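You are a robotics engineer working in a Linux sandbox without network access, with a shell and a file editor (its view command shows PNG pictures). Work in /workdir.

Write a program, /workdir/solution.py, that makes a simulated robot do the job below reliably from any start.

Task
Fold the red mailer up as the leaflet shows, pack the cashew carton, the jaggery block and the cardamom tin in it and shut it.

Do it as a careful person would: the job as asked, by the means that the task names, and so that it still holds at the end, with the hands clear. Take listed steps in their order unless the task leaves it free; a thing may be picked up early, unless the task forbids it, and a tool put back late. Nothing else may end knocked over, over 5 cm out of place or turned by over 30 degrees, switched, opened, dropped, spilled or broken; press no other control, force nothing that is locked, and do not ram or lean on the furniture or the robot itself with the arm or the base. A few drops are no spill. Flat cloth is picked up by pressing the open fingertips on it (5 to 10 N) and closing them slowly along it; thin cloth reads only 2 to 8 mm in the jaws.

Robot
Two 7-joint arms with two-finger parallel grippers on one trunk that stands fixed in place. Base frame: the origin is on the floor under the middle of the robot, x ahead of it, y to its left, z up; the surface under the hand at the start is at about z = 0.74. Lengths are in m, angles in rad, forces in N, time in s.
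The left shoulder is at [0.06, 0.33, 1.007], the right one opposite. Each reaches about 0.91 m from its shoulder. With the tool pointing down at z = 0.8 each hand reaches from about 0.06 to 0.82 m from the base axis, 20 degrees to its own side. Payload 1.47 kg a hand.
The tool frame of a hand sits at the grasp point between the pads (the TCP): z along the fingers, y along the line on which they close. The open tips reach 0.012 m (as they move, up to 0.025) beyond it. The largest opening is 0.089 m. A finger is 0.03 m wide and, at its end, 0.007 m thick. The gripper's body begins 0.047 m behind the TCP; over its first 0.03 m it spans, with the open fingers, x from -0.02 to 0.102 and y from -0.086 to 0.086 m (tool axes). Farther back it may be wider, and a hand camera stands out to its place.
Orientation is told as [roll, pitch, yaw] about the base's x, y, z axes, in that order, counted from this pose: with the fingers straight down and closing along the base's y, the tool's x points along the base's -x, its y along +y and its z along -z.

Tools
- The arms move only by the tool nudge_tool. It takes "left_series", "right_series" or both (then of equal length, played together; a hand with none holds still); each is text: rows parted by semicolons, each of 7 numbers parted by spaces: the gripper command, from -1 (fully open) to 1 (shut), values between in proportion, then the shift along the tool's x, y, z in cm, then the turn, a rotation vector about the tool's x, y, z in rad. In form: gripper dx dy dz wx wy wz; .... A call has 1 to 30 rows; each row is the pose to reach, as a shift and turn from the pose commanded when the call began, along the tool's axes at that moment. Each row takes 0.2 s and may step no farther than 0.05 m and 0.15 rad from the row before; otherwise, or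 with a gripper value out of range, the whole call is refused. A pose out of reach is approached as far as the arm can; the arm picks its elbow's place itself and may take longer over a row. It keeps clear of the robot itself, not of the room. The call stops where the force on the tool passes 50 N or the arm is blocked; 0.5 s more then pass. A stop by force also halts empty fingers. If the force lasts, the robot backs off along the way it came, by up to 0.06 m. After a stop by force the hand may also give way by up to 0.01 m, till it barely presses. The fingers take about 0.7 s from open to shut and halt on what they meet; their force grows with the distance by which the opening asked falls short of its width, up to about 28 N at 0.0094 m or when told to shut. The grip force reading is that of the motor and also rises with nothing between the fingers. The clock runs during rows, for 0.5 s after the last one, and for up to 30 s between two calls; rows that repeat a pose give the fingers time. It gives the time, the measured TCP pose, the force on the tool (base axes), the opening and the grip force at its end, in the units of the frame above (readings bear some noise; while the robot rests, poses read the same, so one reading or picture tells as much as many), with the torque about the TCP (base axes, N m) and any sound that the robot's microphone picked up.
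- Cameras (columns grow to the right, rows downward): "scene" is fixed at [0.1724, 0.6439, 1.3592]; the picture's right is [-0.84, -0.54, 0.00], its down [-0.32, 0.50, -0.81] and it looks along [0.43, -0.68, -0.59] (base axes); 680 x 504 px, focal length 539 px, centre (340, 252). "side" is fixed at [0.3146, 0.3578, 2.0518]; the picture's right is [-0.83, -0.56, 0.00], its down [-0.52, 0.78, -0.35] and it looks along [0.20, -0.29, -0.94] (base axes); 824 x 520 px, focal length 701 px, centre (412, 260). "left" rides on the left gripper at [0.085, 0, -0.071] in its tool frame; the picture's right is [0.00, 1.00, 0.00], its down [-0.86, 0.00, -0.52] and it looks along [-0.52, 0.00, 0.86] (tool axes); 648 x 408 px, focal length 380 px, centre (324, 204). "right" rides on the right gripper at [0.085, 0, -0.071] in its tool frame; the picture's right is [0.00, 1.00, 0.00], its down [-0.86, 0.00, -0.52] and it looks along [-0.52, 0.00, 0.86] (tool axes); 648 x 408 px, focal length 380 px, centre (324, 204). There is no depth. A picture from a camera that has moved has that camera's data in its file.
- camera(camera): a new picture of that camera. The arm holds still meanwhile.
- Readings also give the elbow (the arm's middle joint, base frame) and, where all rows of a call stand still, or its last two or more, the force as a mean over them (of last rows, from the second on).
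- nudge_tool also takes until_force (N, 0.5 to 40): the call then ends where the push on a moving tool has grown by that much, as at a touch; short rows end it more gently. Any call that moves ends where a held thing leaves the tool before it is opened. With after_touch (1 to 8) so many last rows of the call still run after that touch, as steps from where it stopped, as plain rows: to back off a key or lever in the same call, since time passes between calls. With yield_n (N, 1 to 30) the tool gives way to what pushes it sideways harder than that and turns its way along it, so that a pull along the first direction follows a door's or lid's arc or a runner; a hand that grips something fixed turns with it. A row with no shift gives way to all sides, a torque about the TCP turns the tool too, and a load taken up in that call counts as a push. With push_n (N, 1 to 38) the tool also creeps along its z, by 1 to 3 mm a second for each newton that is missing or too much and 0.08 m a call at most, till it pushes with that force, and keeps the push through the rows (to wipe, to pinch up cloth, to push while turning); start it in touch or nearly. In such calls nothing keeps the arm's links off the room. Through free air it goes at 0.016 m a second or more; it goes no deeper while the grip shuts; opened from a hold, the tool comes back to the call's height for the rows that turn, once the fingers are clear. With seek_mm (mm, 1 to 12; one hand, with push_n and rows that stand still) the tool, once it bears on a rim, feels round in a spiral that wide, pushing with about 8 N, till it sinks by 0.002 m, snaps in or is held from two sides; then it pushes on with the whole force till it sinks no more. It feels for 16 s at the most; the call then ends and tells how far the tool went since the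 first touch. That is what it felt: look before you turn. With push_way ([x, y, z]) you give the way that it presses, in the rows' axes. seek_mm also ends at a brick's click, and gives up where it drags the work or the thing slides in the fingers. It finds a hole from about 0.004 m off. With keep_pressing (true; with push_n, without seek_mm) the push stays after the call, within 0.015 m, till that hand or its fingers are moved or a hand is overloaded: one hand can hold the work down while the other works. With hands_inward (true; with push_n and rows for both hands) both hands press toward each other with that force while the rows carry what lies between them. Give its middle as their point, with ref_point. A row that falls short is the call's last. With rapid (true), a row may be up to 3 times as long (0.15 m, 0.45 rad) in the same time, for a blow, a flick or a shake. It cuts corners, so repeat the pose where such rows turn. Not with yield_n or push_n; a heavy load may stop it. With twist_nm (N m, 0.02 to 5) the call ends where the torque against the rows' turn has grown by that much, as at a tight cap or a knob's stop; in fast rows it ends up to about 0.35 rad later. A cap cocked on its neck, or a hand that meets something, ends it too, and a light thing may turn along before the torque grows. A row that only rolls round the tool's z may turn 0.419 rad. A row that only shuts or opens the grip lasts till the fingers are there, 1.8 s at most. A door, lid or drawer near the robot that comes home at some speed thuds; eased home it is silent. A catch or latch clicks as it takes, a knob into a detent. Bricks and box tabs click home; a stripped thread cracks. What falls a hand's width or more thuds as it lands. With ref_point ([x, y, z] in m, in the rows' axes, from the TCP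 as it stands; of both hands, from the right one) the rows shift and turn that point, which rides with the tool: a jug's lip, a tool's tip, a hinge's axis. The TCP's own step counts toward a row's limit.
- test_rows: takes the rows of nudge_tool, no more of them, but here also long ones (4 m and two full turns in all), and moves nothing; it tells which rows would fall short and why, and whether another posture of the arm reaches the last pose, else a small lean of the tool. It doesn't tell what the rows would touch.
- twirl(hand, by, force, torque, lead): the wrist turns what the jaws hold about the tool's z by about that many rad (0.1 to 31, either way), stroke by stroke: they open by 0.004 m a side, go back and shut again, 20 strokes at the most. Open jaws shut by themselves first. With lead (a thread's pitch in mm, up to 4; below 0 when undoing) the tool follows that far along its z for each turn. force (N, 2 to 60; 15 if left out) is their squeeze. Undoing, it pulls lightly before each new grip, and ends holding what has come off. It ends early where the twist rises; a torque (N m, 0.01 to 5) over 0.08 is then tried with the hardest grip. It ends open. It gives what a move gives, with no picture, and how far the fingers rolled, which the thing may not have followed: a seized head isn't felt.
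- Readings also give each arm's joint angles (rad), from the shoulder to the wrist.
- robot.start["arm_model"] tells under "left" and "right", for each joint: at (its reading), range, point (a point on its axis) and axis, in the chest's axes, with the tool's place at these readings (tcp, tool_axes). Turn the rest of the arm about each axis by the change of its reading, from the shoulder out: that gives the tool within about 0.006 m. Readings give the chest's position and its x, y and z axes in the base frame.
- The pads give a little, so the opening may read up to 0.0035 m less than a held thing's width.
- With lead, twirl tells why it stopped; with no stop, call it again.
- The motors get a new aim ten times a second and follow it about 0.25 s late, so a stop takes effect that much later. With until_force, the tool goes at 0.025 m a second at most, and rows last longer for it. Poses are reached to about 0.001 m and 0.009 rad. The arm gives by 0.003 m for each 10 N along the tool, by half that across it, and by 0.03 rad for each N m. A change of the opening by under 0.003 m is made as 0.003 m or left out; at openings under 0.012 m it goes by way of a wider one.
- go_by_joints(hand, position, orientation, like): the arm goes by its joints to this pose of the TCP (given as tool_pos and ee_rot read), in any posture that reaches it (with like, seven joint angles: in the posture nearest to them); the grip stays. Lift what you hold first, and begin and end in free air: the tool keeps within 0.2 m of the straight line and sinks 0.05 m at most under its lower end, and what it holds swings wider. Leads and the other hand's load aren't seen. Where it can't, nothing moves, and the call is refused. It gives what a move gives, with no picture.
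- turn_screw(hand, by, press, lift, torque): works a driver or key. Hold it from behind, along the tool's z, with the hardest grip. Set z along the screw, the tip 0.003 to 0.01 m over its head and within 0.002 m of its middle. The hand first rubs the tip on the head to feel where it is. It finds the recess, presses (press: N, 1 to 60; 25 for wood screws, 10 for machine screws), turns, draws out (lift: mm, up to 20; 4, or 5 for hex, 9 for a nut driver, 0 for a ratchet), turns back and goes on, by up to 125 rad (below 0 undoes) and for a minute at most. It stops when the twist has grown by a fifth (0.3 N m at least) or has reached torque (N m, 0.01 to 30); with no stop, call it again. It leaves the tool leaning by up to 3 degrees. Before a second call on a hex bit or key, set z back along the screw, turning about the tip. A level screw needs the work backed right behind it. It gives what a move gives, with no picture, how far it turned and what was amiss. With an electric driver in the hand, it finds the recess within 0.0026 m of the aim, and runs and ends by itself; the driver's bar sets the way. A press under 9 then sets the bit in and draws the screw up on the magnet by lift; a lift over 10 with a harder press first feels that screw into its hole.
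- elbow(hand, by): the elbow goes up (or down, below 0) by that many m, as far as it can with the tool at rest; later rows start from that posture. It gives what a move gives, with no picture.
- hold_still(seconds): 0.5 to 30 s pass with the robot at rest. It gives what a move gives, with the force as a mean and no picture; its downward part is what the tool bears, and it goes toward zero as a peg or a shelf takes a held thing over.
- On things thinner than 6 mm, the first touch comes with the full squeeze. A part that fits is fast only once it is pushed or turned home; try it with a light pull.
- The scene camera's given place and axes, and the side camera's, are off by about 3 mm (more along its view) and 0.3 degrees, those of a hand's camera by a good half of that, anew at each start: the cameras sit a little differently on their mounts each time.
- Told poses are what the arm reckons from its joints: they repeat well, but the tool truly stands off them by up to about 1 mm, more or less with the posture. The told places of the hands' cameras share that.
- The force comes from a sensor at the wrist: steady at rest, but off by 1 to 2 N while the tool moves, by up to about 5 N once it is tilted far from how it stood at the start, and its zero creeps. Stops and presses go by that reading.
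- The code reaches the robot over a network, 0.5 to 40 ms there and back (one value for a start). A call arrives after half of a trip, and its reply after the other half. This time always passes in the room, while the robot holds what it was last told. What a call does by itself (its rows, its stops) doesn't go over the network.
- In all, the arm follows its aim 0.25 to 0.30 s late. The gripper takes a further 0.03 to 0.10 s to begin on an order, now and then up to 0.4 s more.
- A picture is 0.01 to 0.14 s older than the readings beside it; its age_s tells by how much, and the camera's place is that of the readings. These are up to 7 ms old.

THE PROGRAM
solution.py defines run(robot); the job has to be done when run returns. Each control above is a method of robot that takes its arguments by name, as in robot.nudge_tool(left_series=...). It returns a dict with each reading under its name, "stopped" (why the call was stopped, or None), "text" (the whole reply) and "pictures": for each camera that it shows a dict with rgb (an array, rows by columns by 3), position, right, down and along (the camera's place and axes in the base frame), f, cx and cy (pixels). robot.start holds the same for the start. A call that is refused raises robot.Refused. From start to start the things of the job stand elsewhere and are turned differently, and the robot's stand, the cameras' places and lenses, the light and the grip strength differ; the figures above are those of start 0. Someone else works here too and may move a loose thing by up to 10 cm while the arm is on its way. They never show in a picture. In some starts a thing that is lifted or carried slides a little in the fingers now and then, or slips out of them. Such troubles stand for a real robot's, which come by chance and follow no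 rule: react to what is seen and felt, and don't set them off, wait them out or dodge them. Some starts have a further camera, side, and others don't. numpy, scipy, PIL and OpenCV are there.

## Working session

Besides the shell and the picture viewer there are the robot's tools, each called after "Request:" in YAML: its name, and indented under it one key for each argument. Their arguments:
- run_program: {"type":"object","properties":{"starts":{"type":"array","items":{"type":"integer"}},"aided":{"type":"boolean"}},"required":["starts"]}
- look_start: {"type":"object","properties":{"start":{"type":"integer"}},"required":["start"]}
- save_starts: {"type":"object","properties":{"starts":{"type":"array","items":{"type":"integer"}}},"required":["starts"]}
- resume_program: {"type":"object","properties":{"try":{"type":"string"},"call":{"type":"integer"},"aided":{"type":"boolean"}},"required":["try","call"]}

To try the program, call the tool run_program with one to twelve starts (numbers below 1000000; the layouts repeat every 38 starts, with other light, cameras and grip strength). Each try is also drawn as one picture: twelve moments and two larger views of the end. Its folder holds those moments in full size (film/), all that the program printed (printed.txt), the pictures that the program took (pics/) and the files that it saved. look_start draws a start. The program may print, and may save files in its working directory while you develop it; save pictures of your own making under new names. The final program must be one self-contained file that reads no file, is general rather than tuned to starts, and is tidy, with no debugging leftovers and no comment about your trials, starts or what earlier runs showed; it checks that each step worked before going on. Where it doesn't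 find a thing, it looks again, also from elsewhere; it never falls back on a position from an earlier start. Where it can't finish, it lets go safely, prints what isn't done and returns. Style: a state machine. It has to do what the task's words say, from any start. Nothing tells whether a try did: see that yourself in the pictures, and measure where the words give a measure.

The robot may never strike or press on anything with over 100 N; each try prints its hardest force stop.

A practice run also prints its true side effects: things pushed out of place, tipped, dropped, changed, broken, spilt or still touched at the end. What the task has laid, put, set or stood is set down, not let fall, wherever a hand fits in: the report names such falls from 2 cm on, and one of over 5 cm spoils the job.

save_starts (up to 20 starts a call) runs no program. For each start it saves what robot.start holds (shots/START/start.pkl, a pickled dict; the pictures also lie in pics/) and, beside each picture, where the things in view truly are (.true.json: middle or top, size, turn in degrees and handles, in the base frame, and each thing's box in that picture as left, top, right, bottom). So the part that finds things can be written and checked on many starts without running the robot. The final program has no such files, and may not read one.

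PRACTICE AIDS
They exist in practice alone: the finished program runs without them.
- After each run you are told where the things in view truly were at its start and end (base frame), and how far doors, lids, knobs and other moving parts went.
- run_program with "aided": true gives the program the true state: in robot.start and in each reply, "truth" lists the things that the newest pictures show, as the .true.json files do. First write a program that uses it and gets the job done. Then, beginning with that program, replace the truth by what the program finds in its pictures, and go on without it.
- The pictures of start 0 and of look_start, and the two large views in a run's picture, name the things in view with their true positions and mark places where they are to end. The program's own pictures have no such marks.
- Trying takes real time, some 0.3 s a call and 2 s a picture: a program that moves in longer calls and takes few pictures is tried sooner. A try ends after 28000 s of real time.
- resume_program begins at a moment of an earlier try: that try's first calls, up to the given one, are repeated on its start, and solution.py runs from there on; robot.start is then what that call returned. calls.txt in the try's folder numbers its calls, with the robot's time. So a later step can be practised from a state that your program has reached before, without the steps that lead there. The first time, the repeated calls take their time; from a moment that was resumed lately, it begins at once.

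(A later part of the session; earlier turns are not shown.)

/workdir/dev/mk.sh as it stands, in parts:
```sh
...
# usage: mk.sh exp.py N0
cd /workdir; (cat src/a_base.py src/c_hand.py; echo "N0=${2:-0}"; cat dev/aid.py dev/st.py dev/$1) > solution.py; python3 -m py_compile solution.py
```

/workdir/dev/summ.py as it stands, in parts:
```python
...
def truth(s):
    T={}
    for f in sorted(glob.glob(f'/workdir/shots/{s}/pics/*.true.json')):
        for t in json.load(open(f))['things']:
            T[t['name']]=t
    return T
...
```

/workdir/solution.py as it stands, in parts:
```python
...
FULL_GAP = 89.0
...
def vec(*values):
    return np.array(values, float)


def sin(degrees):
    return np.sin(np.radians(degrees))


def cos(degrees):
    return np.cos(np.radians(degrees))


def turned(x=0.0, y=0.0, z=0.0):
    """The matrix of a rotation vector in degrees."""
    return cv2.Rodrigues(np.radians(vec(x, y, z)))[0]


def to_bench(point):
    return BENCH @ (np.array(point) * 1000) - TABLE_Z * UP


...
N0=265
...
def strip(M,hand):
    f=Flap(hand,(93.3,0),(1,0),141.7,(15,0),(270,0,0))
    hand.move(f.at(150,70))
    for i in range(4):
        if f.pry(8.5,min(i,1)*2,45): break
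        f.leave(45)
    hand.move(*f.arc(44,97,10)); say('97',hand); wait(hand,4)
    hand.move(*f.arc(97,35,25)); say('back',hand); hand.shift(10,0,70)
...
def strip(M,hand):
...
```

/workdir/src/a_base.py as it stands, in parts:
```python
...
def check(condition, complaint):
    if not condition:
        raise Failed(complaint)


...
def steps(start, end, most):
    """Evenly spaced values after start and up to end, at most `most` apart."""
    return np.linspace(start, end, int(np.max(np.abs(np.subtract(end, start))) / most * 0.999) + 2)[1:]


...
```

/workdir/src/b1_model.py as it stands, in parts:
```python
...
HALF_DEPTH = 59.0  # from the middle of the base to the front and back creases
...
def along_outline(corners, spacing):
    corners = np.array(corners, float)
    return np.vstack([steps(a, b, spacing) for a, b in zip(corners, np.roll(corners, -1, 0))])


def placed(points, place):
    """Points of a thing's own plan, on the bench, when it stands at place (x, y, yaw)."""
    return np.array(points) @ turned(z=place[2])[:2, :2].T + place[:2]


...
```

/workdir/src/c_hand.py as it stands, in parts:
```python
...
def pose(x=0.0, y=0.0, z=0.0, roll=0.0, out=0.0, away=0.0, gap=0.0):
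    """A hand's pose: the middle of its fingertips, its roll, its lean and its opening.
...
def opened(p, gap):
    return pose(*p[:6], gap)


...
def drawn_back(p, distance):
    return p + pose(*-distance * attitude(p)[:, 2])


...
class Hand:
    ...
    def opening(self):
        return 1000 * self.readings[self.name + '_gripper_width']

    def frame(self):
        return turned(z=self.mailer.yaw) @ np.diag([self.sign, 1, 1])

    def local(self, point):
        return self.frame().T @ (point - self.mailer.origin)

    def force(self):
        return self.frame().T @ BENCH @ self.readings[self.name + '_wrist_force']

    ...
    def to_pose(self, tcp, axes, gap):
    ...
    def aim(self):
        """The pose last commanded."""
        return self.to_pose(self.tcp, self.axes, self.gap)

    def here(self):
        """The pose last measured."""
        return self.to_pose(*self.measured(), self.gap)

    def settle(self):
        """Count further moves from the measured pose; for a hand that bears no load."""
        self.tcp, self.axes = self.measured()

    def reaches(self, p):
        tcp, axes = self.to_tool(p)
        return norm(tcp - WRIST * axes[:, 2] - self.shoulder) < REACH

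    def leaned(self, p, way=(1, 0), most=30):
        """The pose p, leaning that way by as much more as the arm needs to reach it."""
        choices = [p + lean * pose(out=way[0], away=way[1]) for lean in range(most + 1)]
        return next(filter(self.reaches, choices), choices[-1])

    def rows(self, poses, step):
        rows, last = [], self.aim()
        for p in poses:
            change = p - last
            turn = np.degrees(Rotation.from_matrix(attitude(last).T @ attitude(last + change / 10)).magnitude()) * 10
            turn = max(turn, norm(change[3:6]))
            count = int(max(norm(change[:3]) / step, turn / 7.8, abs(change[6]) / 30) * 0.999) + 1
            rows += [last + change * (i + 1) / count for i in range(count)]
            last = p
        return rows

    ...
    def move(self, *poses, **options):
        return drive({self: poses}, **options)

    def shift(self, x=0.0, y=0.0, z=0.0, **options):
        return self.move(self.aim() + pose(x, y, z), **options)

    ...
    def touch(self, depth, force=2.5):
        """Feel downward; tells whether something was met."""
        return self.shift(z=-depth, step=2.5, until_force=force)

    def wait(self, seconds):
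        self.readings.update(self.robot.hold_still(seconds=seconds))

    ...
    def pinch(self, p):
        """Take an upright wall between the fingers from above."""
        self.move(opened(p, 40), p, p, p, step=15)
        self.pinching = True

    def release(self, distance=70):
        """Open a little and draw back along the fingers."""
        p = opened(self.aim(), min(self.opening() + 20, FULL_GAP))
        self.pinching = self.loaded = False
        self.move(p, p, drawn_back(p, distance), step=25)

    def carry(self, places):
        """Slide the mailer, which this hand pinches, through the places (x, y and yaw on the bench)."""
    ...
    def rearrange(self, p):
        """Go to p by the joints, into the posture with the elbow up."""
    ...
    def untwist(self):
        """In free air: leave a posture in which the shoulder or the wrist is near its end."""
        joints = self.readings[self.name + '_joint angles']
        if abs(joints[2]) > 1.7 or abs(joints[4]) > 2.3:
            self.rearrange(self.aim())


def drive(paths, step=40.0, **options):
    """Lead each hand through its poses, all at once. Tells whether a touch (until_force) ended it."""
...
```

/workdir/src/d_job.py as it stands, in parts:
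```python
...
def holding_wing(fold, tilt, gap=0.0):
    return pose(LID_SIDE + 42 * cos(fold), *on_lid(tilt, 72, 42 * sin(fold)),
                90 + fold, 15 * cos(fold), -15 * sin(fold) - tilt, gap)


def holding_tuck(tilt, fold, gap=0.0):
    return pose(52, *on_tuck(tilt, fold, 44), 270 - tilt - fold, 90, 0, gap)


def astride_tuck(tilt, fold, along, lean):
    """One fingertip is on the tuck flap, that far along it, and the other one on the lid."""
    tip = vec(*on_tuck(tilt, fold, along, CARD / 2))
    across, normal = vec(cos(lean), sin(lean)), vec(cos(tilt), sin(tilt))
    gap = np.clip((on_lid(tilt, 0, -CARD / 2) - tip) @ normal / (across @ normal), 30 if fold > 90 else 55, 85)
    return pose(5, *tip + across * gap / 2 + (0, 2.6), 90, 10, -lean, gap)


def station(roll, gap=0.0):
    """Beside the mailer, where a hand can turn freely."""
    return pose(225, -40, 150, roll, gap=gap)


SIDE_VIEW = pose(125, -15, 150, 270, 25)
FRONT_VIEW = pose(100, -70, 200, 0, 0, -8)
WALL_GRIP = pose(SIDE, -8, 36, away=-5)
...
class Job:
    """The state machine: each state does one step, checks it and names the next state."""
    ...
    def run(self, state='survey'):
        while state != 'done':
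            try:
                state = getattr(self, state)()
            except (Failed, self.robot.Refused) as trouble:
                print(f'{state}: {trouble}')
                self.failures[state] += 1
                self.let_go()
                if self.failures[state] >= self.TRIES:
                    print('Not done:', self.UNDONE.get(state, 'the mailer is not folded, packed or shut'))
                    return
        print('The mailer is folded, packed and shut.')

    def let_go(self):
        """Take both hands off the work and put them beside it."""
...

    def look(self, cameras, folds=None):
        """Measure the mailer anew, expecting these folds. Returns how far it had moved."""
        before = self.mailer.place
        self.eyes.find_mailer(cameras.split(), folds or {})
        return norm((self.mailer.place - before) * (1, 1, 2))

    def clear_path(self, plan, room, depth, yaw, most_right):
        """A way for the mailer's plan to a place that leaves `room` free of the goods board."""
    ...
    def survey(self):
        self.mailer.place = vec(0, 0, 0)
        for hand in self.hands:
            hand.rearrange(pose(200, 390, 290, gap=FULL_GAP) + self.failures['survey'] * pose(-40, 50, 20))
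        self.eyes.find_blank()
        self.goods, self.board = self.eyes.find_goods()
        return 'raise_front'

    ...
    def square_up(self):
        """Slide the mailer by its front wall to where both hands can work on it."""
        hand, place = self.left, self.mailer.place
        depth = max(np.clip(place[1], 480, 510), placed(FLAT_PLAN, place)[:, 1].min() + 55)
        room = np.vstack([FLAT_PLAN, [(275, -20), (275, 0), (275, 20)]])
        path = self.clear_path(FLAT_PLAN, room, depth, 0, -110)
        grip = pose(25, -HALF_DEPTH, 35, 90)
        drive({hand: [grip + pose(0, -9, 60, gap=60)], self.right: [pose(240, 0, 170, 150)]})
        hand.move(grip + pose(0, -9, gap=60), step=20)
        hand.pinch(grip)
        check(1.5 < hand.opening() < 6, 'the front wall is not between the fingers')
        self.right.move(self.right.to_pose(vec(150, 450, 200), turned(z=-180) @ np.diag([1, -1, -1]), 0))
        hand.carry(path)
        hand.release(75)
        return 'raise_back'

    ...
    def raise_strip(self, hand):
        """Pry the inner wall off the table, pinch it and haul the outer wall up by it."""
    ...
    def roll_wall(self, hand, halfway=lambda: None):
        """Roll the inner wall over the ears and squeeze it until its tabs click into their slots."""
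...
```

```bash
cd /workdir; python3 - <<'E'
s=open('src/c_hand.py').read()
a=s.index("    def leaned("); b=s.index("    def rows(")
s=s[:a]+'''    def leaned(self, p, way=None):
        """The pose p, leaning toward the shoulder, or that way, as much as the arm needs to reach it."""
        way = (self.local(self.shoulder) - p[:3])[:2] if way is None else way
        choices = [p + pose(out=way[0], away=way[1]) * lean / norm(way) for lean in range(31)]
        return next(filter(self.reaches, choices), choices[-1])

    def on_bench(self, x, y, z, roll=0.0, gap=0.0):
        """An upright pose given in the (mirrored) bench frame."""
        return pose(*self.local(vec(self.sign * x, y, z)), roll + self.sign * self.mailer.yaw, gap=gap)

'''+s[b:]
open('src/c_hand.py','w').write(s)
s=open('src/d_job.py').read()
s=s.replace('''        self.mailer.place = vec(0, 0, 0)
        for hand in self.hands:
            hand.rearrange(pose(200, 390, 290, gap=FULL_GAP) + self.failures['survey'] * pose(-40, 50, 20))
''','''        for hand in self.hands:
            hand.rearrange(hand.on_bench(*vec(200, 390, 290) + self.failures['survey'] * vec(-40, 50, 20), gap=hand.gap))
''')
s=s.replace("self.right: [pose(240, 0, 170, 150)]})","self.right: [self.right.on_bench(190, 470, 200, 90)]})")
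s=s.replace("        self.right.move(self.right.to_pose(vec(150, 450, 200), turned(z=-180) @ np.diag([1, -1, -1]), 0))\n","")
s+='''
    def hold_right_wall(self):
        hand = self.right
        grip = hand.leaned(WALL_GRIP, (0, -1))
        hand.move(opened(grip, 40) + pose(z=64))
        hand.settle()
        hand.pinch(grip)
        check(7 < hand.opening() < 13, 'the right wall is not between the fingers')

    def slide_over(self):
        """Use the room that the right side has left, and go on holding the mailer by that wall."""
        self.look('left right', {'front': 87, 'back': 87, **finished('right')})
        check(self.mailer.folds['right wall'] > 82, 'the right wall has sprung open')
        plan = along_outline([(-235, -60), (95, -60), (95, 60), (-235, 60)], 20)
        room = along_outline([(0, -60), (215, -60), (215, 125), (0, 125)], 20)
        path = self.clear_path(plan, room, self.mailer.place[1], 4, -80)
        self.left.move(station(270), pose(260, -40, 150, 180))
        self.hold_right_wall()
        self.right.carry(path)
        return 'raise_left_wall'

    def raise_left_wall(self):
        if not self.right.pinching:
            self.hold_right_wall()
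        self.left.untwist()
        self.raise_strip(self.left)
        self.look('left right', {'left wall': 37, 'left top': 20, 'left inner': 10})
        check(self.mailer.folds['left wall'] > 25, 'the left wall did not come up')
        self.roll_wall(self.left)
        self.right.release()
        drive({hand: [FRONT_VIEW] for hand in self.hands})
        self.look('left right', {'front': 89, 'back': 89, **finished('left')})
        check(self.mailer.folds['left wall'] > 82, 'the left wall has sprung open')
        return 'pack'

    def grasp_for(self, name):
        """How to take one of the goods, and whether it can go into the mailer in that grip."""
        hand, good = self.right, GOODS[name]
        *centre, yaw = self.goods[name]
        tip = hand.local(vec(*centre))
        rolls = (self.mailer.yaw - yaw + 90) % good.symmetry + np.arange(-180, 270, good.symmetry)
        rolls = rolls[(rolls > -8) & (rolls < 262)]

        def leaning(roll, lean):
            return pose(*tip, roll, -lean * sin(roll), -lean * cos(roll), FULL_GAP)

        if hand.reaches(leaning(rolls[0], good.lean)):
            return leaning(rolls[0], good.lean), True
        choices = [leaning(roll, sign * lean) for lean in range(0, 46, 3) for roll in rolls for sign in (1, -1)]
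        grasp = next(filter(hand.reaches, choices), None)
        check(grasp is not None, f'the {name} is out of reach')
        return grasp, False

    def pick(self, name):
        hand = self.right
        for _ in range(4):
            grasp, _ = self.grasp_for(name)
            hand.move(drawn_back(grasp, 80))
            before, self.goods[name] = self.goods[name], self.eyes.find_good(name, self.goods[name])
            if norm((self.goods[name] - before)[:2]) < 15 and abs(self.grasp_for(name)[0][3] - grasp[3]) < 20:
                break
        grasp, final = self.grasp_for(name)
        hand.move(drawn_back(grasp, 40), drawn_back(grasp, 22), step=20)
        check(not hand.move(grasp, step=5, until_force=6), f'the fingers landed on the {name}')
        hand.move(*[opened(grasp, GOODS[name].size[1] - 5)] * 3)
        check(abs(hand.opening() - GOODS[name].size[1] + 0.5) < 3, f'the {name} is not between the fingers')
        hand.loaded = True
        return final

    def set_down(self, p):
        hand = self.right
        hand.move(p + pose(z=26), step=15)
        hand.move(p, step=5, until_force=4)
        hand.loaded = False
        p = opened(hand.here(), p[6] + 13) + pose(z=1)
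        hand.move(p, p)
        hand.move(drawn_back(p, 100), step=20)

    def pack(self):
        hand = self.right
        name = next((name for name in GOODS if name not in self.packed), None)
        if name is None:
            return 'fold_lid'
        good = GOODS[name]
        drive({hand: [station(min(hand.aim()[3], 90), FULL_GAP)],
               self.left: [station(self.left.aim()[3]), pose(190, -15, 170, 270, 30)]})
        hand.untwist()
        if not self.pick(name):
            start = hand.aim()
            goal = pose(*hand.local(self.free_spot(name)), *start[3:])
            hand.move(start + pose(z=35), goal + pose(z=35), step=25)
            self.set_down(goal)
            self.goods[name][:3] = self.free_spot(name)
            return 'pack'
        hand.move(hand.aim() + pose(z=90), pose(205, -40, 105, 0, 0, -good.lean, hand.gap), step=30)
        self.look('left scene')
        spot = pose(*good.spot, CARD + good.size[2] / 2 + 3, 0, -good.spot[0] / 4, -good.lean, hand.gap)
        above = pose(spot[0] * 0.7, min(spot[1], -10), 102, *spot[3:])
        hand.move(above, step=30)
        self.set_down(spot)
        self.packed.append(name)
        return 'pack'

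    def free_spot(self, name):
        """The place on the goods board that is nearest to the right arm and clear of the other goods."""
        ends = (self.board[[0, 2]] + self.board[[1, 3]]) / 2
        others = [place[:2] for other, place in self.goods.items() if other != name and other not in self.packed]
        spots = [spot for spot in np.linspace(*ends, 15)[2:-2] if all(norm(spot - other) > 88 for other in others)]
        check(spots, 'no free place on the goods board')
        return vec(*min(spots, key=lambda spot: norm(spot - self.right.shoulder[:2])), BOARD[2] + GOODS[name].size[2] / 2)

    def fold_lid(self):
        """Both hands fold the wings and bring the lid down until they are inside; then the tuck flap is creased."""
        left, right = self.hands

        def both(*poses, **options):
            drive(dict.fromkeys(self.hands, poses), **options)

        def off_wing(hand):
            p = holding_wing(92, 45, 20)
            hand.move(p, p, drawn_back(p, 38), drawn_back(p, 38) + pose(65, 0, 20), pose(160, -45, 160, 180, 0, -5))

        drive({hand: [station(90, 60)] for hand in self.hands})
        for hand in self.hands:
            hand.untwist()
        both(holding_wing(0, 0, 60) + pose(50, -12, 30))
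        both(holding_wing(0, 0, 60) + pose(0, -12), *[holding_wing(0, 0)] * 3, step=20)
        check(all(1.5 < hand.opening() < 6 for hand in self.hands), 'a wing is not between the fingers')
        both(*[holding_wing(fold, 0) + pose(0, 60 * fold / 97) for fold in steps(0, 97, 6.5)])
        self.mailer.place = vec(*placed((0, 60), self.mailer.place), self.mailer.yaw)
        both(*[holding_wing(97, tilt) for tilt in steps(0, 45, 5)])
        check(all(norm(hand.force()) < 9 for hand in self.hands), 'a wing is caught on its wall')
        off_wing(right)
        right.move(drawn_back(holding_tuck(45, 0, 50), 70))
        right.move(holding_tuck(45, 0, 50), *[holding_tuck(45, 0)] * 3, step=25)
        check(1.5 < right.opening() < 6, 'the tuck flap is not between the fingers')
        off_wing(left)
        self.back_up_mailer()
        right.move(*[holding_tuck(*angles) for angles in [*steps((45, 0), (55, 30), 6), *steps((55, 30), (52, 98), 7)]])
        right.wait(4)
        right.move(*[holding_tuck(*angles) for angles in steps((52, 98), (38, 58), 6)])
        right.release(60)
        right.move(pose(110, -25, 205, 130, 45, 0, 55))
        return 'shut_lid'

    def back_up_mailer(self):
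        """Set the left fingers behind the back wall, so that the mailer cannot slide away."""
        stop = pose(0, HALF_DEPTH + 15.5, 45, 180, 42, 20)
        self.left.move(pose(165, 0, 140, 180), pose(150, 110, 100, 180, 30, 20), stop + pose(0, 25))
        self.left.move(stop, step=6)

    def shut_lid(self):
        hand = self.right
        stages = [(33, 30, 50, 0), (39, 70, 48, 0), (44, 95, 42, 6), (50, 112, 38, 12), (60, 117, 33, 15), (72, 110, 17, 15)]
        hand.move(astride_tuck(*stages[0]) + pose(z=10))
        hand.settle()
        hand.move(*[astride_tuck(*stage) for a, b in zip(stages, stages[1:]) for stage in np.linspace(a, b, 5)[1:]])
        p = opened(hand.aim(), hand.gap + 8) + pose(0, -2)
        hand.move(p, p + pose(z=65), pose(0, -30, 150, 90, 10))
        hand.move(pose(0, -35, 92, 90, 10), step=15)
        hand.touch(30, 16)
        hand.shift(z=80)
        drive({hand: [FRONT_VIEW], self.left: [self.left.aim() + pose(40, 30, 50), pose(170, 40, 170, 200, 20), SIDE_VIEW]})
        self.look('left right scene', {'lid': 90, 'tuck': 90, 'left wing': 89, 'right wing': 89})
        check(self.mailer.folds['lid'] > 87, 'the lid is not down')
        return 'done'


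def run(robot):
    Job(robot).run()
'''
s=s.replace('''def station(roll''','''def finished(side):
    """The folds of a finished side wall."""
    return {f'{side} {name}': 90 for name in ('wall', 'top', 'inner', 'front ear', 'back ear')}


def station(roll''')
open('src/d_job.py','w').write(s)
s=open('src/b1_model.py').read()
s+='''

# ---------------------------------------------------------------- the goods

Good = namedtuple('Good', 'size symmetry spot lean')  # spot: its place in the mailer; lean: of the hand there
GOODS = {'cashew carton': Good((75, 48, 21), 180, (-33, -2), 12),
         'jaggery block': Good((48, 48, 21), 90, (33, -23), 12),
         'cardamom tin': Good((47, 47, 20), 15, (33, 29.5), 25)}
BOARD = (120, 290, 8)
'''
open('src/b1_model.py','w').write(s)
E
cat > dev/aid.py <<'E'

# ======== development only
import pickle, sys
np.set_printoptions(precision=2,suppress=True,linewidth=200)
TN={'front':'front wall','back':'back wall','lid':'lid','tuck':'tuck flap'}
SH={'front':'F','back':'B','lid':'L','tuck':'K'}
for sd in ('left','right'):
    for a,b,c in (('front ear','front ear','fe'),('back ear','back ear','be'),('wall','outer wall','O'),('top','wall top','T'),('inner','inner wall','I'),('wing','lid wing','W')):
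        TN[f'{sd} {a}']=f'{sd} {b}'; SH[f'{sd} {a}']=sd[0]+c
LOG=open('log.txt','w')
class Spy:
    def __init__(s,robot):
        s.r=robot; s.start=dict(robot.start); s.Refused=robot.Refused; s.n=N0; s.T={}; s.now=robot.start.get('time_s') or 0; s.note(robot.start); s.job=None; s.said={}; s.A={}; s.P=None
        if 'left_tool_pos' not in s.start: s.start.update(s.hold_still(seconds=0.5))
    def note(s,rep):
        s.now=rep.get('time_s') or s.now
        for x in rep.get('truth') or []: s.T[x['name']]=dict(x,t=s.n)
    def __getattr__(s,k):
        f=getattr(s.r,k)
        def g(**kw):
            s.n+=1; rep=f(**kw); s.note(rep)
            if s.job is None: return rep
            fr=sys._getframe(1); where=[]
            while fr:
                if fr.f_code.co_name not in ('run','move','drive','<module>','shift','<lambda>','g') and fr.f_code.co_filename==g.__code__.co_filename: where.append(f'{fr.f_code.co_name}')
                fr=fr.f_back
            o=f'[{s.n}] {s.now:.0f}s '+'<'.join(where[:2])+' '
            p=s.place(); s.P=s.P if p is None else p; s.A.update(s.angles())
            if k=='camera':
                pic=dict(rep['pictures'][kw['camera']]); del pic['rgb']
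                pickle.dump(dict(pic=pic,cam=kw['camera'],place=s.P,folds=dict(s.A),T=dict(s.T),where=where,belief=(s.job.mailer.place,dict(s.job.mailer.folds)),look=getattr(s,'look_id',None) if 'look_id' in s.__dict__ else None),open(f'cam{s.n:04d}.pkl','wb')); o+=kw['camera']+' '
            else:
                s.job.left.readings.update(rep)
                for h in s.job.hands:
                    if h.name+'_series' in kw or kw.get('hand')==h.name:
                        g0=h.gap; h.gap=h.opening(); q=h.here(); h.gap=g0
                        o+=f"{h.name[0]}{np.round(q[:3],1)}{np.round(q[3:6]).astype(int)} F{np.round(h.force(),1)} w{h.opening():.1f} q{np.round(h.readings[h.name+'_joint angles'],1)} "
                extra=[l for l in rep['text'].split('\n') if not l.startswith(('left_','right_','left joints allow','right joints allow','time_s','chest','stops so far'))]
                o+=' '.join('TOUCH' if 'as much as was asked' in e else 'LEFTTOOL' if 'left the tool' in e else '!!'+e[:200] for e in extra)+' '
            if p is not None:
                d=turned(z=s.job.mailer.yaw).T@(p-s.job.mailer.place); o+=f"m{np.round(d).astype(int)} "
                if s.fresh('red mailer') and s.T['red mailer']['tilt']: o+=f"tilt{s.T['red mailer']['tilt']} "
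            for n,a in s.A.items():
                if abs(a-s.said.get(n,0))>=2.5: o+=f"{SH[n]}={a:.0f} "; s.said[n]=a
            LOG.write(' '.join(o.split()).replace('[ ','[').replace(' ]',']')+'\n'); LOG.flush()
            return rep
        return g
    def fresh(s,n): return n in s.T and s.T[n]['t']>=s.n
    def place(s):
        T=s.T
        L={'red mailer right outer wall':(93.3,0),'red mailer left outer wall':(-93.3,0),'red mailer front wall':(0,-59),'red mailer back wall':(0,59),'red mailer':(0,0)}
        ns=[n for n in L if s.fresh(n)]
        if len(ns)<2: return None
        A=np.array([L[n] for n in ns]); B=np.array([to_bench(T[n].get('pivot',T[n]['centre']))[:2] for n in ns])
        A0=A-A.mean(0);B0=B-B.mean(0)
        yaw=np.degrees(np.arctan2((A0[:,0]*B0[:,1]-A0[:,1]*B0[:,0]).sum(),(A0*B0).sum()))
        return vec(*(B.mean(0)-turned(z=yaw)[:2,:2]@A.mean(0)),yaw)
    def angles(s):
        A={n:s.T['red mailer '+t]['now'] for n,t in TN.items() if s.fresh('red mailer '+t)}
        if s.P is None: return A
        def loc(n): return turned(z=s.P[2]).T@(to_bench(s.T['red mailer '+TN[n]]['pivot'])-vec(*s.P[:2],0))
        for n,kids,ax,sg,h in (('back',('lid','left back ear','right back ear'),1,1,59),('front',('left front ear','right front ear'),1,-1,59),('left wall',('left top',),0,-1,93.3),('right wall',('right top',),0,1,93.3)):
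            for k in kids:
                if n not in A and k in A: q=loc(k); A[n]=np.degrees(np.arctan2(q[2]-1.4,sg*q[ax]-h))
        return A
_print=print
def print(*a):
    _print(*a); LOG.write('## '+' '.join(map(str,a))+'\n'); LOG.flush()
class TrueEyes:
    def __init__(s,robot,mailer): s.robot,s.mailer=robot,mailer
    def find_mailer(s,cameras,folds):
        s.robot.look_id=(s.robot.n,list(cameras),dict(folds))
        for c in cameras+['scene']*('scene' not in cameras): s.robot.camera(camera=c)
        s.mailer.place=s.robot.P; s.mailer.folds.update(folds); s.mailer.folds.update(s.robot.angles())
    def find_blank(s): s.find_mailer(['left','right','scene']+['side']*('side' in s.robot.start['pictures']),{})
    def true(s,n): t=s.robot.T[n]; return vec(*to_bench(t['centre']),t['yaw']+90)
    def find_goods(s):
        b=s.true('goods board' if 'goods board' in s.robot.T else 'cashew carton')
        return {n:s.true(n) for n in GOODS},placed([(-60,-145),(60,-145),(60,145),(-60,145)],b[[0,1,3]]).astype(np.float32)
    def find_good(s,n,near): s.robot.look_id=(s.robot.n,n); s.robot.camera(camera='right'); return s.true(n)
def run(robot):
    global Eyes
    if TRUE: Eyes=TrueEyes
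    spy=Spy(robot); job=Job(spy); spy.job=job
    def wrap(name):
        f=getattr(job,name)
        def g():
            print(f'>> {name} [{spy.n}] {spy.now:.0f}s')
            keep={h.name:{k:v for k,v in vars(h).items() if k not in('robot','mailer','readings')} for h in job.hands}
            keep.update(state=name,mailer=vars(job.mailer),job={k:v for k,v in vars(job).items() if k not in ('robot','mailer','eyes','hands','left','right') and not callable(v)},eyes={k:v for k,v in vars(job.eyes).items() if k not in('robot','mailer') and not callable(v)},A=spy.A)
            pickle.dump(keep,open(f'state{spy.n}.pkl','wb'))
            if name==STOP: return 'done'
            return f()
        setattr(job,name,g)
    for name in re.findall(r"return '(\w+)'",SOURCE)+['survey']:
        if name!='done' and name not in vars(job): wrap(name)
    state='survey'
    if KEPT:
        keep=pickle.loads(KEPT); state=keep['state']; vars(job.mailer).update(keep['mailer']); vars(job).update(keep['job']); vars(job.eyes).update(keep['eyes']); spy.A=keep['A']; spy.said=dict(spy.A)
        for h in job.hands: vars(h).update(keep[h.name])
    job.run(state)
    print('end',' '.join(f'{SH[n]}={a:.0f}' for n,a in spy.A.items()))
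E
cat > dev/mk.py <<'E'
# usage: mk.py [final] [true] [stop=STATE] [from=runs/NNN/stateN.pkl]
import sys,os,re,glob
os.chdir('/workdir')
A=dict((a.split('=')+[1])[:2] for a in sys.argv[1:])
src=''.join(open(f).read() for f in sorted(glob.glob('src/*.py')))
out=src
if 'final' not in A:
    kept=open(A['from'],'rb').read() if 'from' in A else None
    n0=int(re.findall(r'state(\d+)',A['from'])[0]) if kept else 0
    out+=f"\nN0={n0}; TRUE={'true' in A}; STOP={A.get('stop')!r}; KEPT={kept!r}\nSOURCE={' '.join(re.findall('''return '[a-z_]+' '''.strip(),src))!r}\n"+open('dev/aid.py').read()
open('solution.py','w').write(out); compile(out,'s','exec'); print(len(src.splitlines()),'lines')
E
python3 dev/mk.py true; cat > dev/fake.py <<'E'
# a kinematic stand-in for the robot: checks row limits and code paths
import sys,pickle,numpy as np,json,glob,os
from scipy.spatial.transform import Rotation as Ro
sys.path.insert(0,'/workdir/dev'); from summ import truth
class Fake:
    class Refused(Exception): pass
    def __init__(s,n):
        s.start=pickle.load(open(f'/workdir/shots/{n}/start.pkl','rb')); s.start['truth']=list(truth(n).values()); s.r={k:v for k,v in s.start.items() if k not in('pictures','truth')}; s.r['text']=''; s.first=True
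    def camera(s,camera):
        s.k=getattr(s,'k',0)+1
        return dict(pictures={camera:s.start['pictures'][camera]},text='',truth=s.start['truth'] if s.k<5 else [])
    def hold_still(s,seconds): s.r['time_s']+=seconds; return dict(s.r)
    def go_by_joints(s,hand,position,orientation,like): s.r[hand+'_tool_pos']=position; s.r[hand+'_ee_rot']=orientation; s.r[hand+'_joint angles']=like; return dict(s.r)
    def nudge_tool(s,**kw):
        D=np.diag([-1.,1,-1])
        for h in ('left','right'):
            if h+'_series' in kw:
                rows=np.array([[float(v) for v in r.split()] for r in kw[h+'_series'].split(';')]); assert len(rows)<=30
                a=np.vstack([np.zeros(7),rows]); assert np.linalg.norm(np.diff(a[:,1:4],axis=0),axis=1).max()<=5,'step'
                R=Ro.from_rotvec(a[:,4:]); assert (R[:-1].inv()*R[1:]).magnitude().max()<=0.15,'turn'
                A=Ro.from_euler('xyz',s.r[h+'_ee_rot']).as_matrix()@D
                s.r[h+'_tool_pos']=s.r[h+'_tool_pos']+A@rows[-1,1:4]/100; s.r[h+'_ee_rot']=Ro.from_matrix(A@R[-1].as_matrix()@D).as_euler('xyz'); s.r[h+'_gripper_width']=(1-rows[-1,0])*0.0445
        s.r['time_s']+=0.2*len(rows)+0.5; return dict(s.r)
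if __name__=='__main__':
    os.makedirs('/tmp/fk',exist_ok=True); os.chdir('/tmp/fk')
    for n in map(int,sys.argv[1:]):
        G={}; exec(compile(open('/workdir/solution.py').read(),'sol','exec'),G); G['check']=lambda c,m:None
        def fm(s,c,f):
            if not s.mailer.place.any(): s.robot.camera(camera='scene'); s.mailer.place=s.robot.P
            s.mailer.folds.update(f)
        G['TrueEyes'].find_mailer=fm; out=[]; G['_print']=lambda *a:out.append(' '.join(map(str,a)))
        cp=G['Job'].clear_path
        def c2(s,*a):
            p=cp(s,*a); out.append(f'{np.round(s.mailer.place)}->{np.round(p[-1])} bulge {(p[4][0]-(s.mailer.place[0]+p[-1][0])/2):.0f}'); return p
        G['Job'].clear_path=c2
        G['run'](Fake(n)); print(n,*([o for o in out if not o.startswith(('>>','end','The'))] if len(sys.argv)>2 else out),sum(o.startswith('>> pack') for o in out))
E
python3 dev/fake.py 36;  python3 dev/fake.py $(seq 0 37)
```

```text
919 lines
36 >> survey [0] 0s >> raise_front [3] 0s raise_front: the edge keeps slipping off the fingers >> raise_front [44] 64s raise_front: the edge keeps slipping off the fingers >> raise_front [84] 124s raise_front: the edge keeps slipping off the fingers Not done: the mailer is not folded, packed or shut end F=0 B=-0 lfe=-0 lO=-0 lT=0 lI=0 rfe=-0 rO=-0 rT=0 rI=0 0
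0 raise_front: the edge keeps slipping off the fingers raise_front: the edge keeps slipping off the fingers raise_front: the edge keeps slipping off the fingers Not done: the mailer is not folded, packed or shut 0
1 raise_front: the edge keeps slipping off the fingers raise_front: the edge keeps slipping off the fingers raise_front: the edge keeps slipping off the fingers Not done: the mailer is not folded, packed or shut 0
2 raise_front: the edge keeps slipping off the fingers raise_front: the edge keeps slipping off the fingers raise_front: the edge keeps slipping off the fingers Not done: the mailer is not folded, packed or shut 0
3 raise_front: the edge keeps slipping off the fingers raise_front: the edge keeps slipping off the fingers raise_front: the edge keeps slipping off the fingers Not done: the mailer is not folded, packed or shut 0
4 raise_front: the edge keeps slipping off the fingers raise_front: the edge keeps slipping off the fingers raise_front: the edge keeps slipping off the fingers Not done: the mailer is not folded, packed or shut 0
5 raise_front: the edge keeps slipping off the fingers raise_front: the edge keeps slipping off the fingers raise_front: the edge keeps slipping off the fingers Not done: the mailer is not folded, packed or shut 0
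6 raise_front: the edge keeps slipping off the fingers raise_front: the edge keeps slipping off the fingers raise_front: the edge keeps slipping off the fingers Not done: the mailer is not folded, packed or shut 0
7 raise_front: the edge keeps slipping off the fingers raise_front: the edge keeps slipping off the fingers raise_front: the edge keeps slipping off the fingers Not done: the mailer is not folded, packed or shut 0
8 raise_front: the edge keeps slipping off the fingers raise_front: the edge keeps slipping off the fingers raise_front: the edge keeps slipping off the fingers Not done: the mailer is not folded, packed or shut 0
9 raise_front: the edge keeps slipping off the fingers raise_front: the edge keeps slipping off the fingers raise_front: the edge keeps slipping off the fingers Not done: the mailer is not folded, packed or shut 0
10 raise_front: the edge keeps slipping off the fingers raise_front: the edge keeps slipping off the fingers raise_front: the edge keeps slipping off the fingers Not done: the mailer is not folded, packed or shut 0
11 raise_front: the edge keeps slipping off the fingers raise_front: the edge keeps slipping off the fingers raise_front: the edge keeps slipping off the fingers Not done: the mailer is not folded, packed or shut 0
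12 raise_front: the edge keeps slipping off the fingers raise_front: the edge keeps slipping off the fingers raise_front: the edge keeps slipping off the fingers Not done: the mailer is not folded, packed or shut 0
13 raise_front: the edge keeps slipping off the fingers raise_front: the edge keeps slipping off the fingers raise_front: the edge keeps slipping off the fingers Not done: the mailer is not folded, packed or shut 0
14 raise_front: the edge keeps slipping off the fingers raise_front: the edge keeps slipping off the fingers raise_front: the edge keeps slipping off the fingers Not done: the mailer is not folded, packed or shut 0
15 raise_front: the edge keeps slipping off the fingers raise_front: the edge keeps slipping off the fingers raise_front: the edge keeps slipping off the fingers Not done: the mailer is not folded, packed or shut 0
16 raise_front: the edge keeps slipping off the fingers raise_front: the edge keeps slipping off the fingers raise_front: the edge keeps slipping off the fingers Not done: the mailer is not folded, packed or shut 0
17 raise_front: the edge keeps slipping off the fingers raise_front: the edge keeps slipping off the fingers raise_front: the edge keeps slipping off the fingers Not done: the mailer is not folded, packed or shut 0
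18 raise_front: the edge keeps slipping off the fingers raise_front: the edge keeps slipping off the fingers raise_front: the edge keeps slipping off the fingers Not done: the mailer is not folded, packed or shut 0
19 raise_front: the edge keeps slipping off the fingers raise_front: the edge keeps slipping off the fingers raise_front: the edge keeps slipping off the fingers Not done: the mailer is not folded, packed or shut 0
20 raise_front: the edge keeps slipping off the fingers raise_front: the edge keeps slipping off the fingers raise_front: the edge keeps slipping off the fingers Not done: the mailer is not folded, packed or shut 0
21 raise_front: the edge keeps slipping off the fingers raise_front: the edge keeps slipping off the fingers raise_front: the edge keeps slipping off the fingers Not done: the mailer is not folded, packed or shut 0
22 raise_front: the edge keeps slipping off the fingers raise_front: the edge keeps slipping off the fingers raise_front: the edge keeps slipping off the fingers Not done: the mailer is not folded, packed or shut 0
23 raise_front: the edge keeps slipping off the fingers raise_front: the edge keeps slipping off the fingers raise_front: the edge keeps slipping off the fingers Not done: the mailer is not folded, packed or shut 0
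24 raise_front: the edge keeps slipping off the fingers raise_front: the edge keeps slipping off the fingers raise_front: the edge keeps slipping off the fingers Not done: the mailer is not folded, packed or shut 0
25 raise_front: the edge keeps slipping off the fingers raise_front: the edge keeps slipping off the fingers raise_front: the edge keeps slipping off the fingers Not done: the mailer is not folded, packed or shut 0
26 raise_front: the edge keeps slipping off the fingers raise_front: the edge keeps slipping off the fingers raise_front: the edge keeps slipping off the fingers Not done: the mailer is not folded, packed or shut 0
27 raise_front: the edge keeps slipping off the fingers raise_front: the edge keeps slipping off the fingers raise_front: the edge keeps slipping off the fingers Not done: the mailer is not folded, packed or shut 0
28 raise_front: the edge keeps slipping off the fingers raise_front: the edge keeps slipping off the fingers raise_front: the edge keeps slipping off the fingers Not done: the mailer is not folded, packed or shut 0
29 raise_front: the edge keeps slipping off the fingers raise_front: the edge keeps slipping off the fingers raise_front: the edge keeps slipping off the fingers Not done: the mailer is not folded, packed or shut 0
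30 raise_front: the edge keeps slipping off the fingers raise_front: the edge keeps slipping off the fingers raise_front: the edge keeps slipping off the fingers Not done: the mailer is not folded, packed or shut 0
31 raise_front: the edge keeps slipping off the fingers raise_front: the edge keeps slipping off the fingers raise_front: the edge keeps slipping off the fingers Not done: the mailer is not folded, packed or shut 0
32 raise_front: the edge keeps slipping off the fingers raise_front: the edge keeps slipping off the fingers raise_front: the edge keeps slipping off the fingers Not done: the mailer is not folded, packed or shut 0
33 raise_front: the edge keeps slipping off the fingers raise_front: the edge keeps slipping off the fingers raise_front: the edge keeps slipping off the fingers Not done: the mailer is not folded, packed or shut 0
34 raise_front: the edge keeps slipping off the fingers raise_front: the edge keeps slipping off the fingers raise_front: the edge keeps slipping off the fingers Not done: the mailer is not folded, packed or shut 0
35 raise_front: the edge keeps slipping off the fingers raise_front: the edge keeps slipping off the fingers raise_front: the edge keeps slipping off the fingers Not done: the mailer is not folded, packed or shut 0
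36 raise_front: the edge keeps slipping off the fingers raise_front: the edge keeps slipping off the fingers raise_front: the edge keeps slipping off the fingers Not done: the mailer is not folded, packed or shut 0
37 raise_front: the edge keeps slipping off the fingers raise_front: the edge keeps slipping off the fingers raise_front: the edge keeps slipping off the fingers Not done: the mailer is not folded, packed or shut 0
```

```bash
cd /workdir; sed -i "s#exec(compile(open('/workdir/solution.py').read(),#exec(compile(open('/workdir/solution.py').read().replace('self.way > 1.6','self.way > -1'),#" dev/fake.py; python3 dev/fake.py 36;  python3 dev/fake.py $(seq 0 37) 2>&1 | tr -s ' ' | tr -d . | sed 's/bulge -\?0//g' | cut -c1-150
```

```text
36 >> survey [0] 0s >> raise_front [3] 0s >> square_up [23] 44s [-130.  502.   -1.]->[-160.  502.    0.] bulge 0 >> raise_back [28] 54s >> fold_left_ears [54] 116s >> fold_right_ears [68] 152s >> raise_right_wall [79] 180s >> close_right_wall [95] 211s >> slide_over [123] 251s [-160.  502.    0.]->[-130.  502.    4.] bulge 0 >> raise_left_wall [127] 261s >> pack [158] 314s >> pack [173] 345s >> pack [185] 364s >> pack [197] 381s >> fold_lid [197] 381s >> shut_lid [214] 425s The mailer is folded, packed and shut. end F=0 B=-0 lfe=-0 lO=-0 lT=0 lI=0 rfe=-0 rO=-0 rT=0 rI=0 4
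Still running in the background as job /tmp/bash_jobs.1000/55559a0de195 (pid 4517).
```

```bash
cd /workdir; kill -- -$(cat /tmp/bash_jobs.1000/55559a0de195/pid); rm -rf /tmp/fk; python3 - <<'E'
s=open('src/d_job.py').read()
s=s.replace('''            self.goods[name][:3] = self.free_spot(name)
            return 'pack'
''','''            self.goods[name][:3] = self.free_spot(name)
            check(self.grasp_for(name)[1], f'the {name} lies too far away')
            self.pick(name)
''')
open('src/d_job.py','w').write(s)
s=open('dev/fake.py').read()
s=s.replace("        G['run']","        fs=G['Job'].free_spot; G['Job'].free_spot=lambda s,n:(out.append(n[:3]),fs(s,n))[1]\n        G['run']")
open('dev/fake.py','w').write(s)
E
python3 dev/mk.py true; timeout 200 python3 -u dev/fake.py $(seq 0 37) 2>&1 | tr -s ' ' | tr -d . | sed 's/bulge -\?0//g' | cut -c1-150
```

```text
920 lines
0 [-131 497 -27]->[-110 497 0]  [-110 497 0]->[-80 497 4]  4
1 [-246 549 2]->[-280 510 0]  [-280 510 0]->[-220 510 4]  4
2 [-258 579 -31]->[-150 510 0]  [-150 510 0]->[-210 510 4]  cas cas jag jag 4
3 [-297 572 9]->[-210 510 0]  [-210 510 0]->[-200 510 4]  4
4 [-241 604 41]->[-270 510 0] bulge -30 [-270 510 0]->[-240 510 4]  cas cas jag jag 4
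5 [-22 490 -18]->[-110 490 0]  [-110 490 0]->[-80 490 4]  4
6 [-205 449 4]->[-110 480 0]  [-110 480 0]->[-130 480 4]  4
7 [-155 459 -11]->[-120 480 0]  [-120 480 0]->[-80 480 4]  4
8 [-168 537 20]->[-230 510 0]  [-230 510 0]->[-170 510 4]  4
9 [-206 394 -15]->[-180 480 0]  [-180 480 0]->[-130 480 4]  4
10 [-117 433 -36]->[-120 480 0]  [-120 480 0]->[-90 480 4]  4
11 [-171 511 -14]->[-220 510 0]  [-220 510 0]->[-200 510 4]  4
12 [-172 521 -21]->[-170 510 0]  [-170 510 0]->[-120 510 4]  4
13 [-250 579 55]->[-180 510 0]  [-180 510 0]->[-130 510 4]  4
14 [-86 511 -9]->[-110 510 0]  [-110 510 0]->[-80 510 4]  4
15 [-183 525 -26]->[-110 510 0]  [-110 510 0]->[-100 510 4]  4
16 [-215 552 -7]->[-170 510 0]  [-170 510 0]->[-220 510 4]  4
17 [-193 520 -21]->[-140 510 0]  [-140 510 0]->[-90 510 4]  4
18 [-81 506 1]->[-110 506 0]  [-110 506 0]->[-80 506 4]  4
19 [-185 563 2]->[-110 510 0]  [-110 510 0]->[-80 510 4]  cas cas 4
20 [-195 564 -21]->[-160 510 0]  [-160 510 0]->[-150 510 4]  4
21 [-155 498 29]->[-190 498 0]  [-190 498 0]->[-130 498 4]  4
22 [-230 461 31]->[-190 480 0]  [-190 480 0]->[-130 480 4]  4
23 [-143 500 4]->[-110 500 0]  [-110 500 0]->[-80 500 4]  4
24 [-244 433 -26]->[-210 480 0]  [-210 480 0]->[-150 480 4]  4
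25 [-84 456 3]->[-110 480 0]  [-110 480 0]->[-80 480 4]  4
26 [-94 506 32]->[-110 506 0]  [-110 506 0]->[-80 506 4]  4
27 [-68 513 -5]->[-110 510 0]  [-110 510 0]->[-80 510 4]  4
28 [-232 506 12]->[-130 506 0]  [-130 506 0]->[-150 506 4]  4
29 [-101 503 28]->[-110 503 0]  [-110 503 0]->[-80 503 4]  4
30 [-220 429 -7]->[-260 480 0]  [-260 480 0]->[-210 480 4]  4
31 [-184 530 18]->[-110 510 0]  [-110 510 0]->[-80 510 4]  4
32 [-244 563 13]->[-140 510 0] bulge -30 [-140 510 0]->[-220 510 4]  4
33 [-125 453 5]->[-110 480 0]  [-110 480 0]->[-80 480 4]  4
34 [-179 477 72]->[-170 480 0]  [-170 480 0]->[-150 480 4]  4
35 [-125 416 -2]->[-110 480 0]  [-110 480 0]->[-80 480 4]  4
36 [-130 502 -1]->[-160 502 0]  [-160 502 0]->[-130 502 4]  4
37 [-178 522 -8]->[-130 510 0]  [-130 510 0]->[-90 510 4]  4
```

```bash
cd /workdir; python3 - <<'E'
s=open('src/d_job.py').read()
s=s.replace('''        while state != 'done':
            try:
                state = getattr(self, state)()
''','''        troubled = False
        while state != 'done':
            try:
                if troubled and state != 'survey':
                    self.take_stock()
                state, troubled = getattr(self, state)(), False
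''')
s=s.replace('''                self.failures[state] += 1
                self.let_go()
''','''                self.failures[state] += 1
                troubled = True
                self.let_go()
''')
s=s.replace('''    def look(self, cameras''','''    def take_stock(self):
        """After a trouble, look at the mailer from both sides and from afar."""
        drive({hand: [station(270), hand.leaned(SIDE_VIEW + pose(50, -10, 50))] for hand in self.hands})
        self.look('left right scene side')
        drive({hand: [station(270), station(180)] for hand in self.hands})

    def look(self, cameras''')
open('src/d_job.py','w').write(s)
s=open('dev/aid.py').read()
s=s.replace("for c in cameras+['scene']*('scene' not in cameras): s.robot.camera(camera=c)","for c in cameras+['scene']*('scene' not in cameras):\n            if c!='side' or c in s.robot.start['pictures']: s.robot.camera(camera=c)")
open('dev/aid.py','w').write(s)
E
python3 dev/mk.py true
```

```text
930 lines
```

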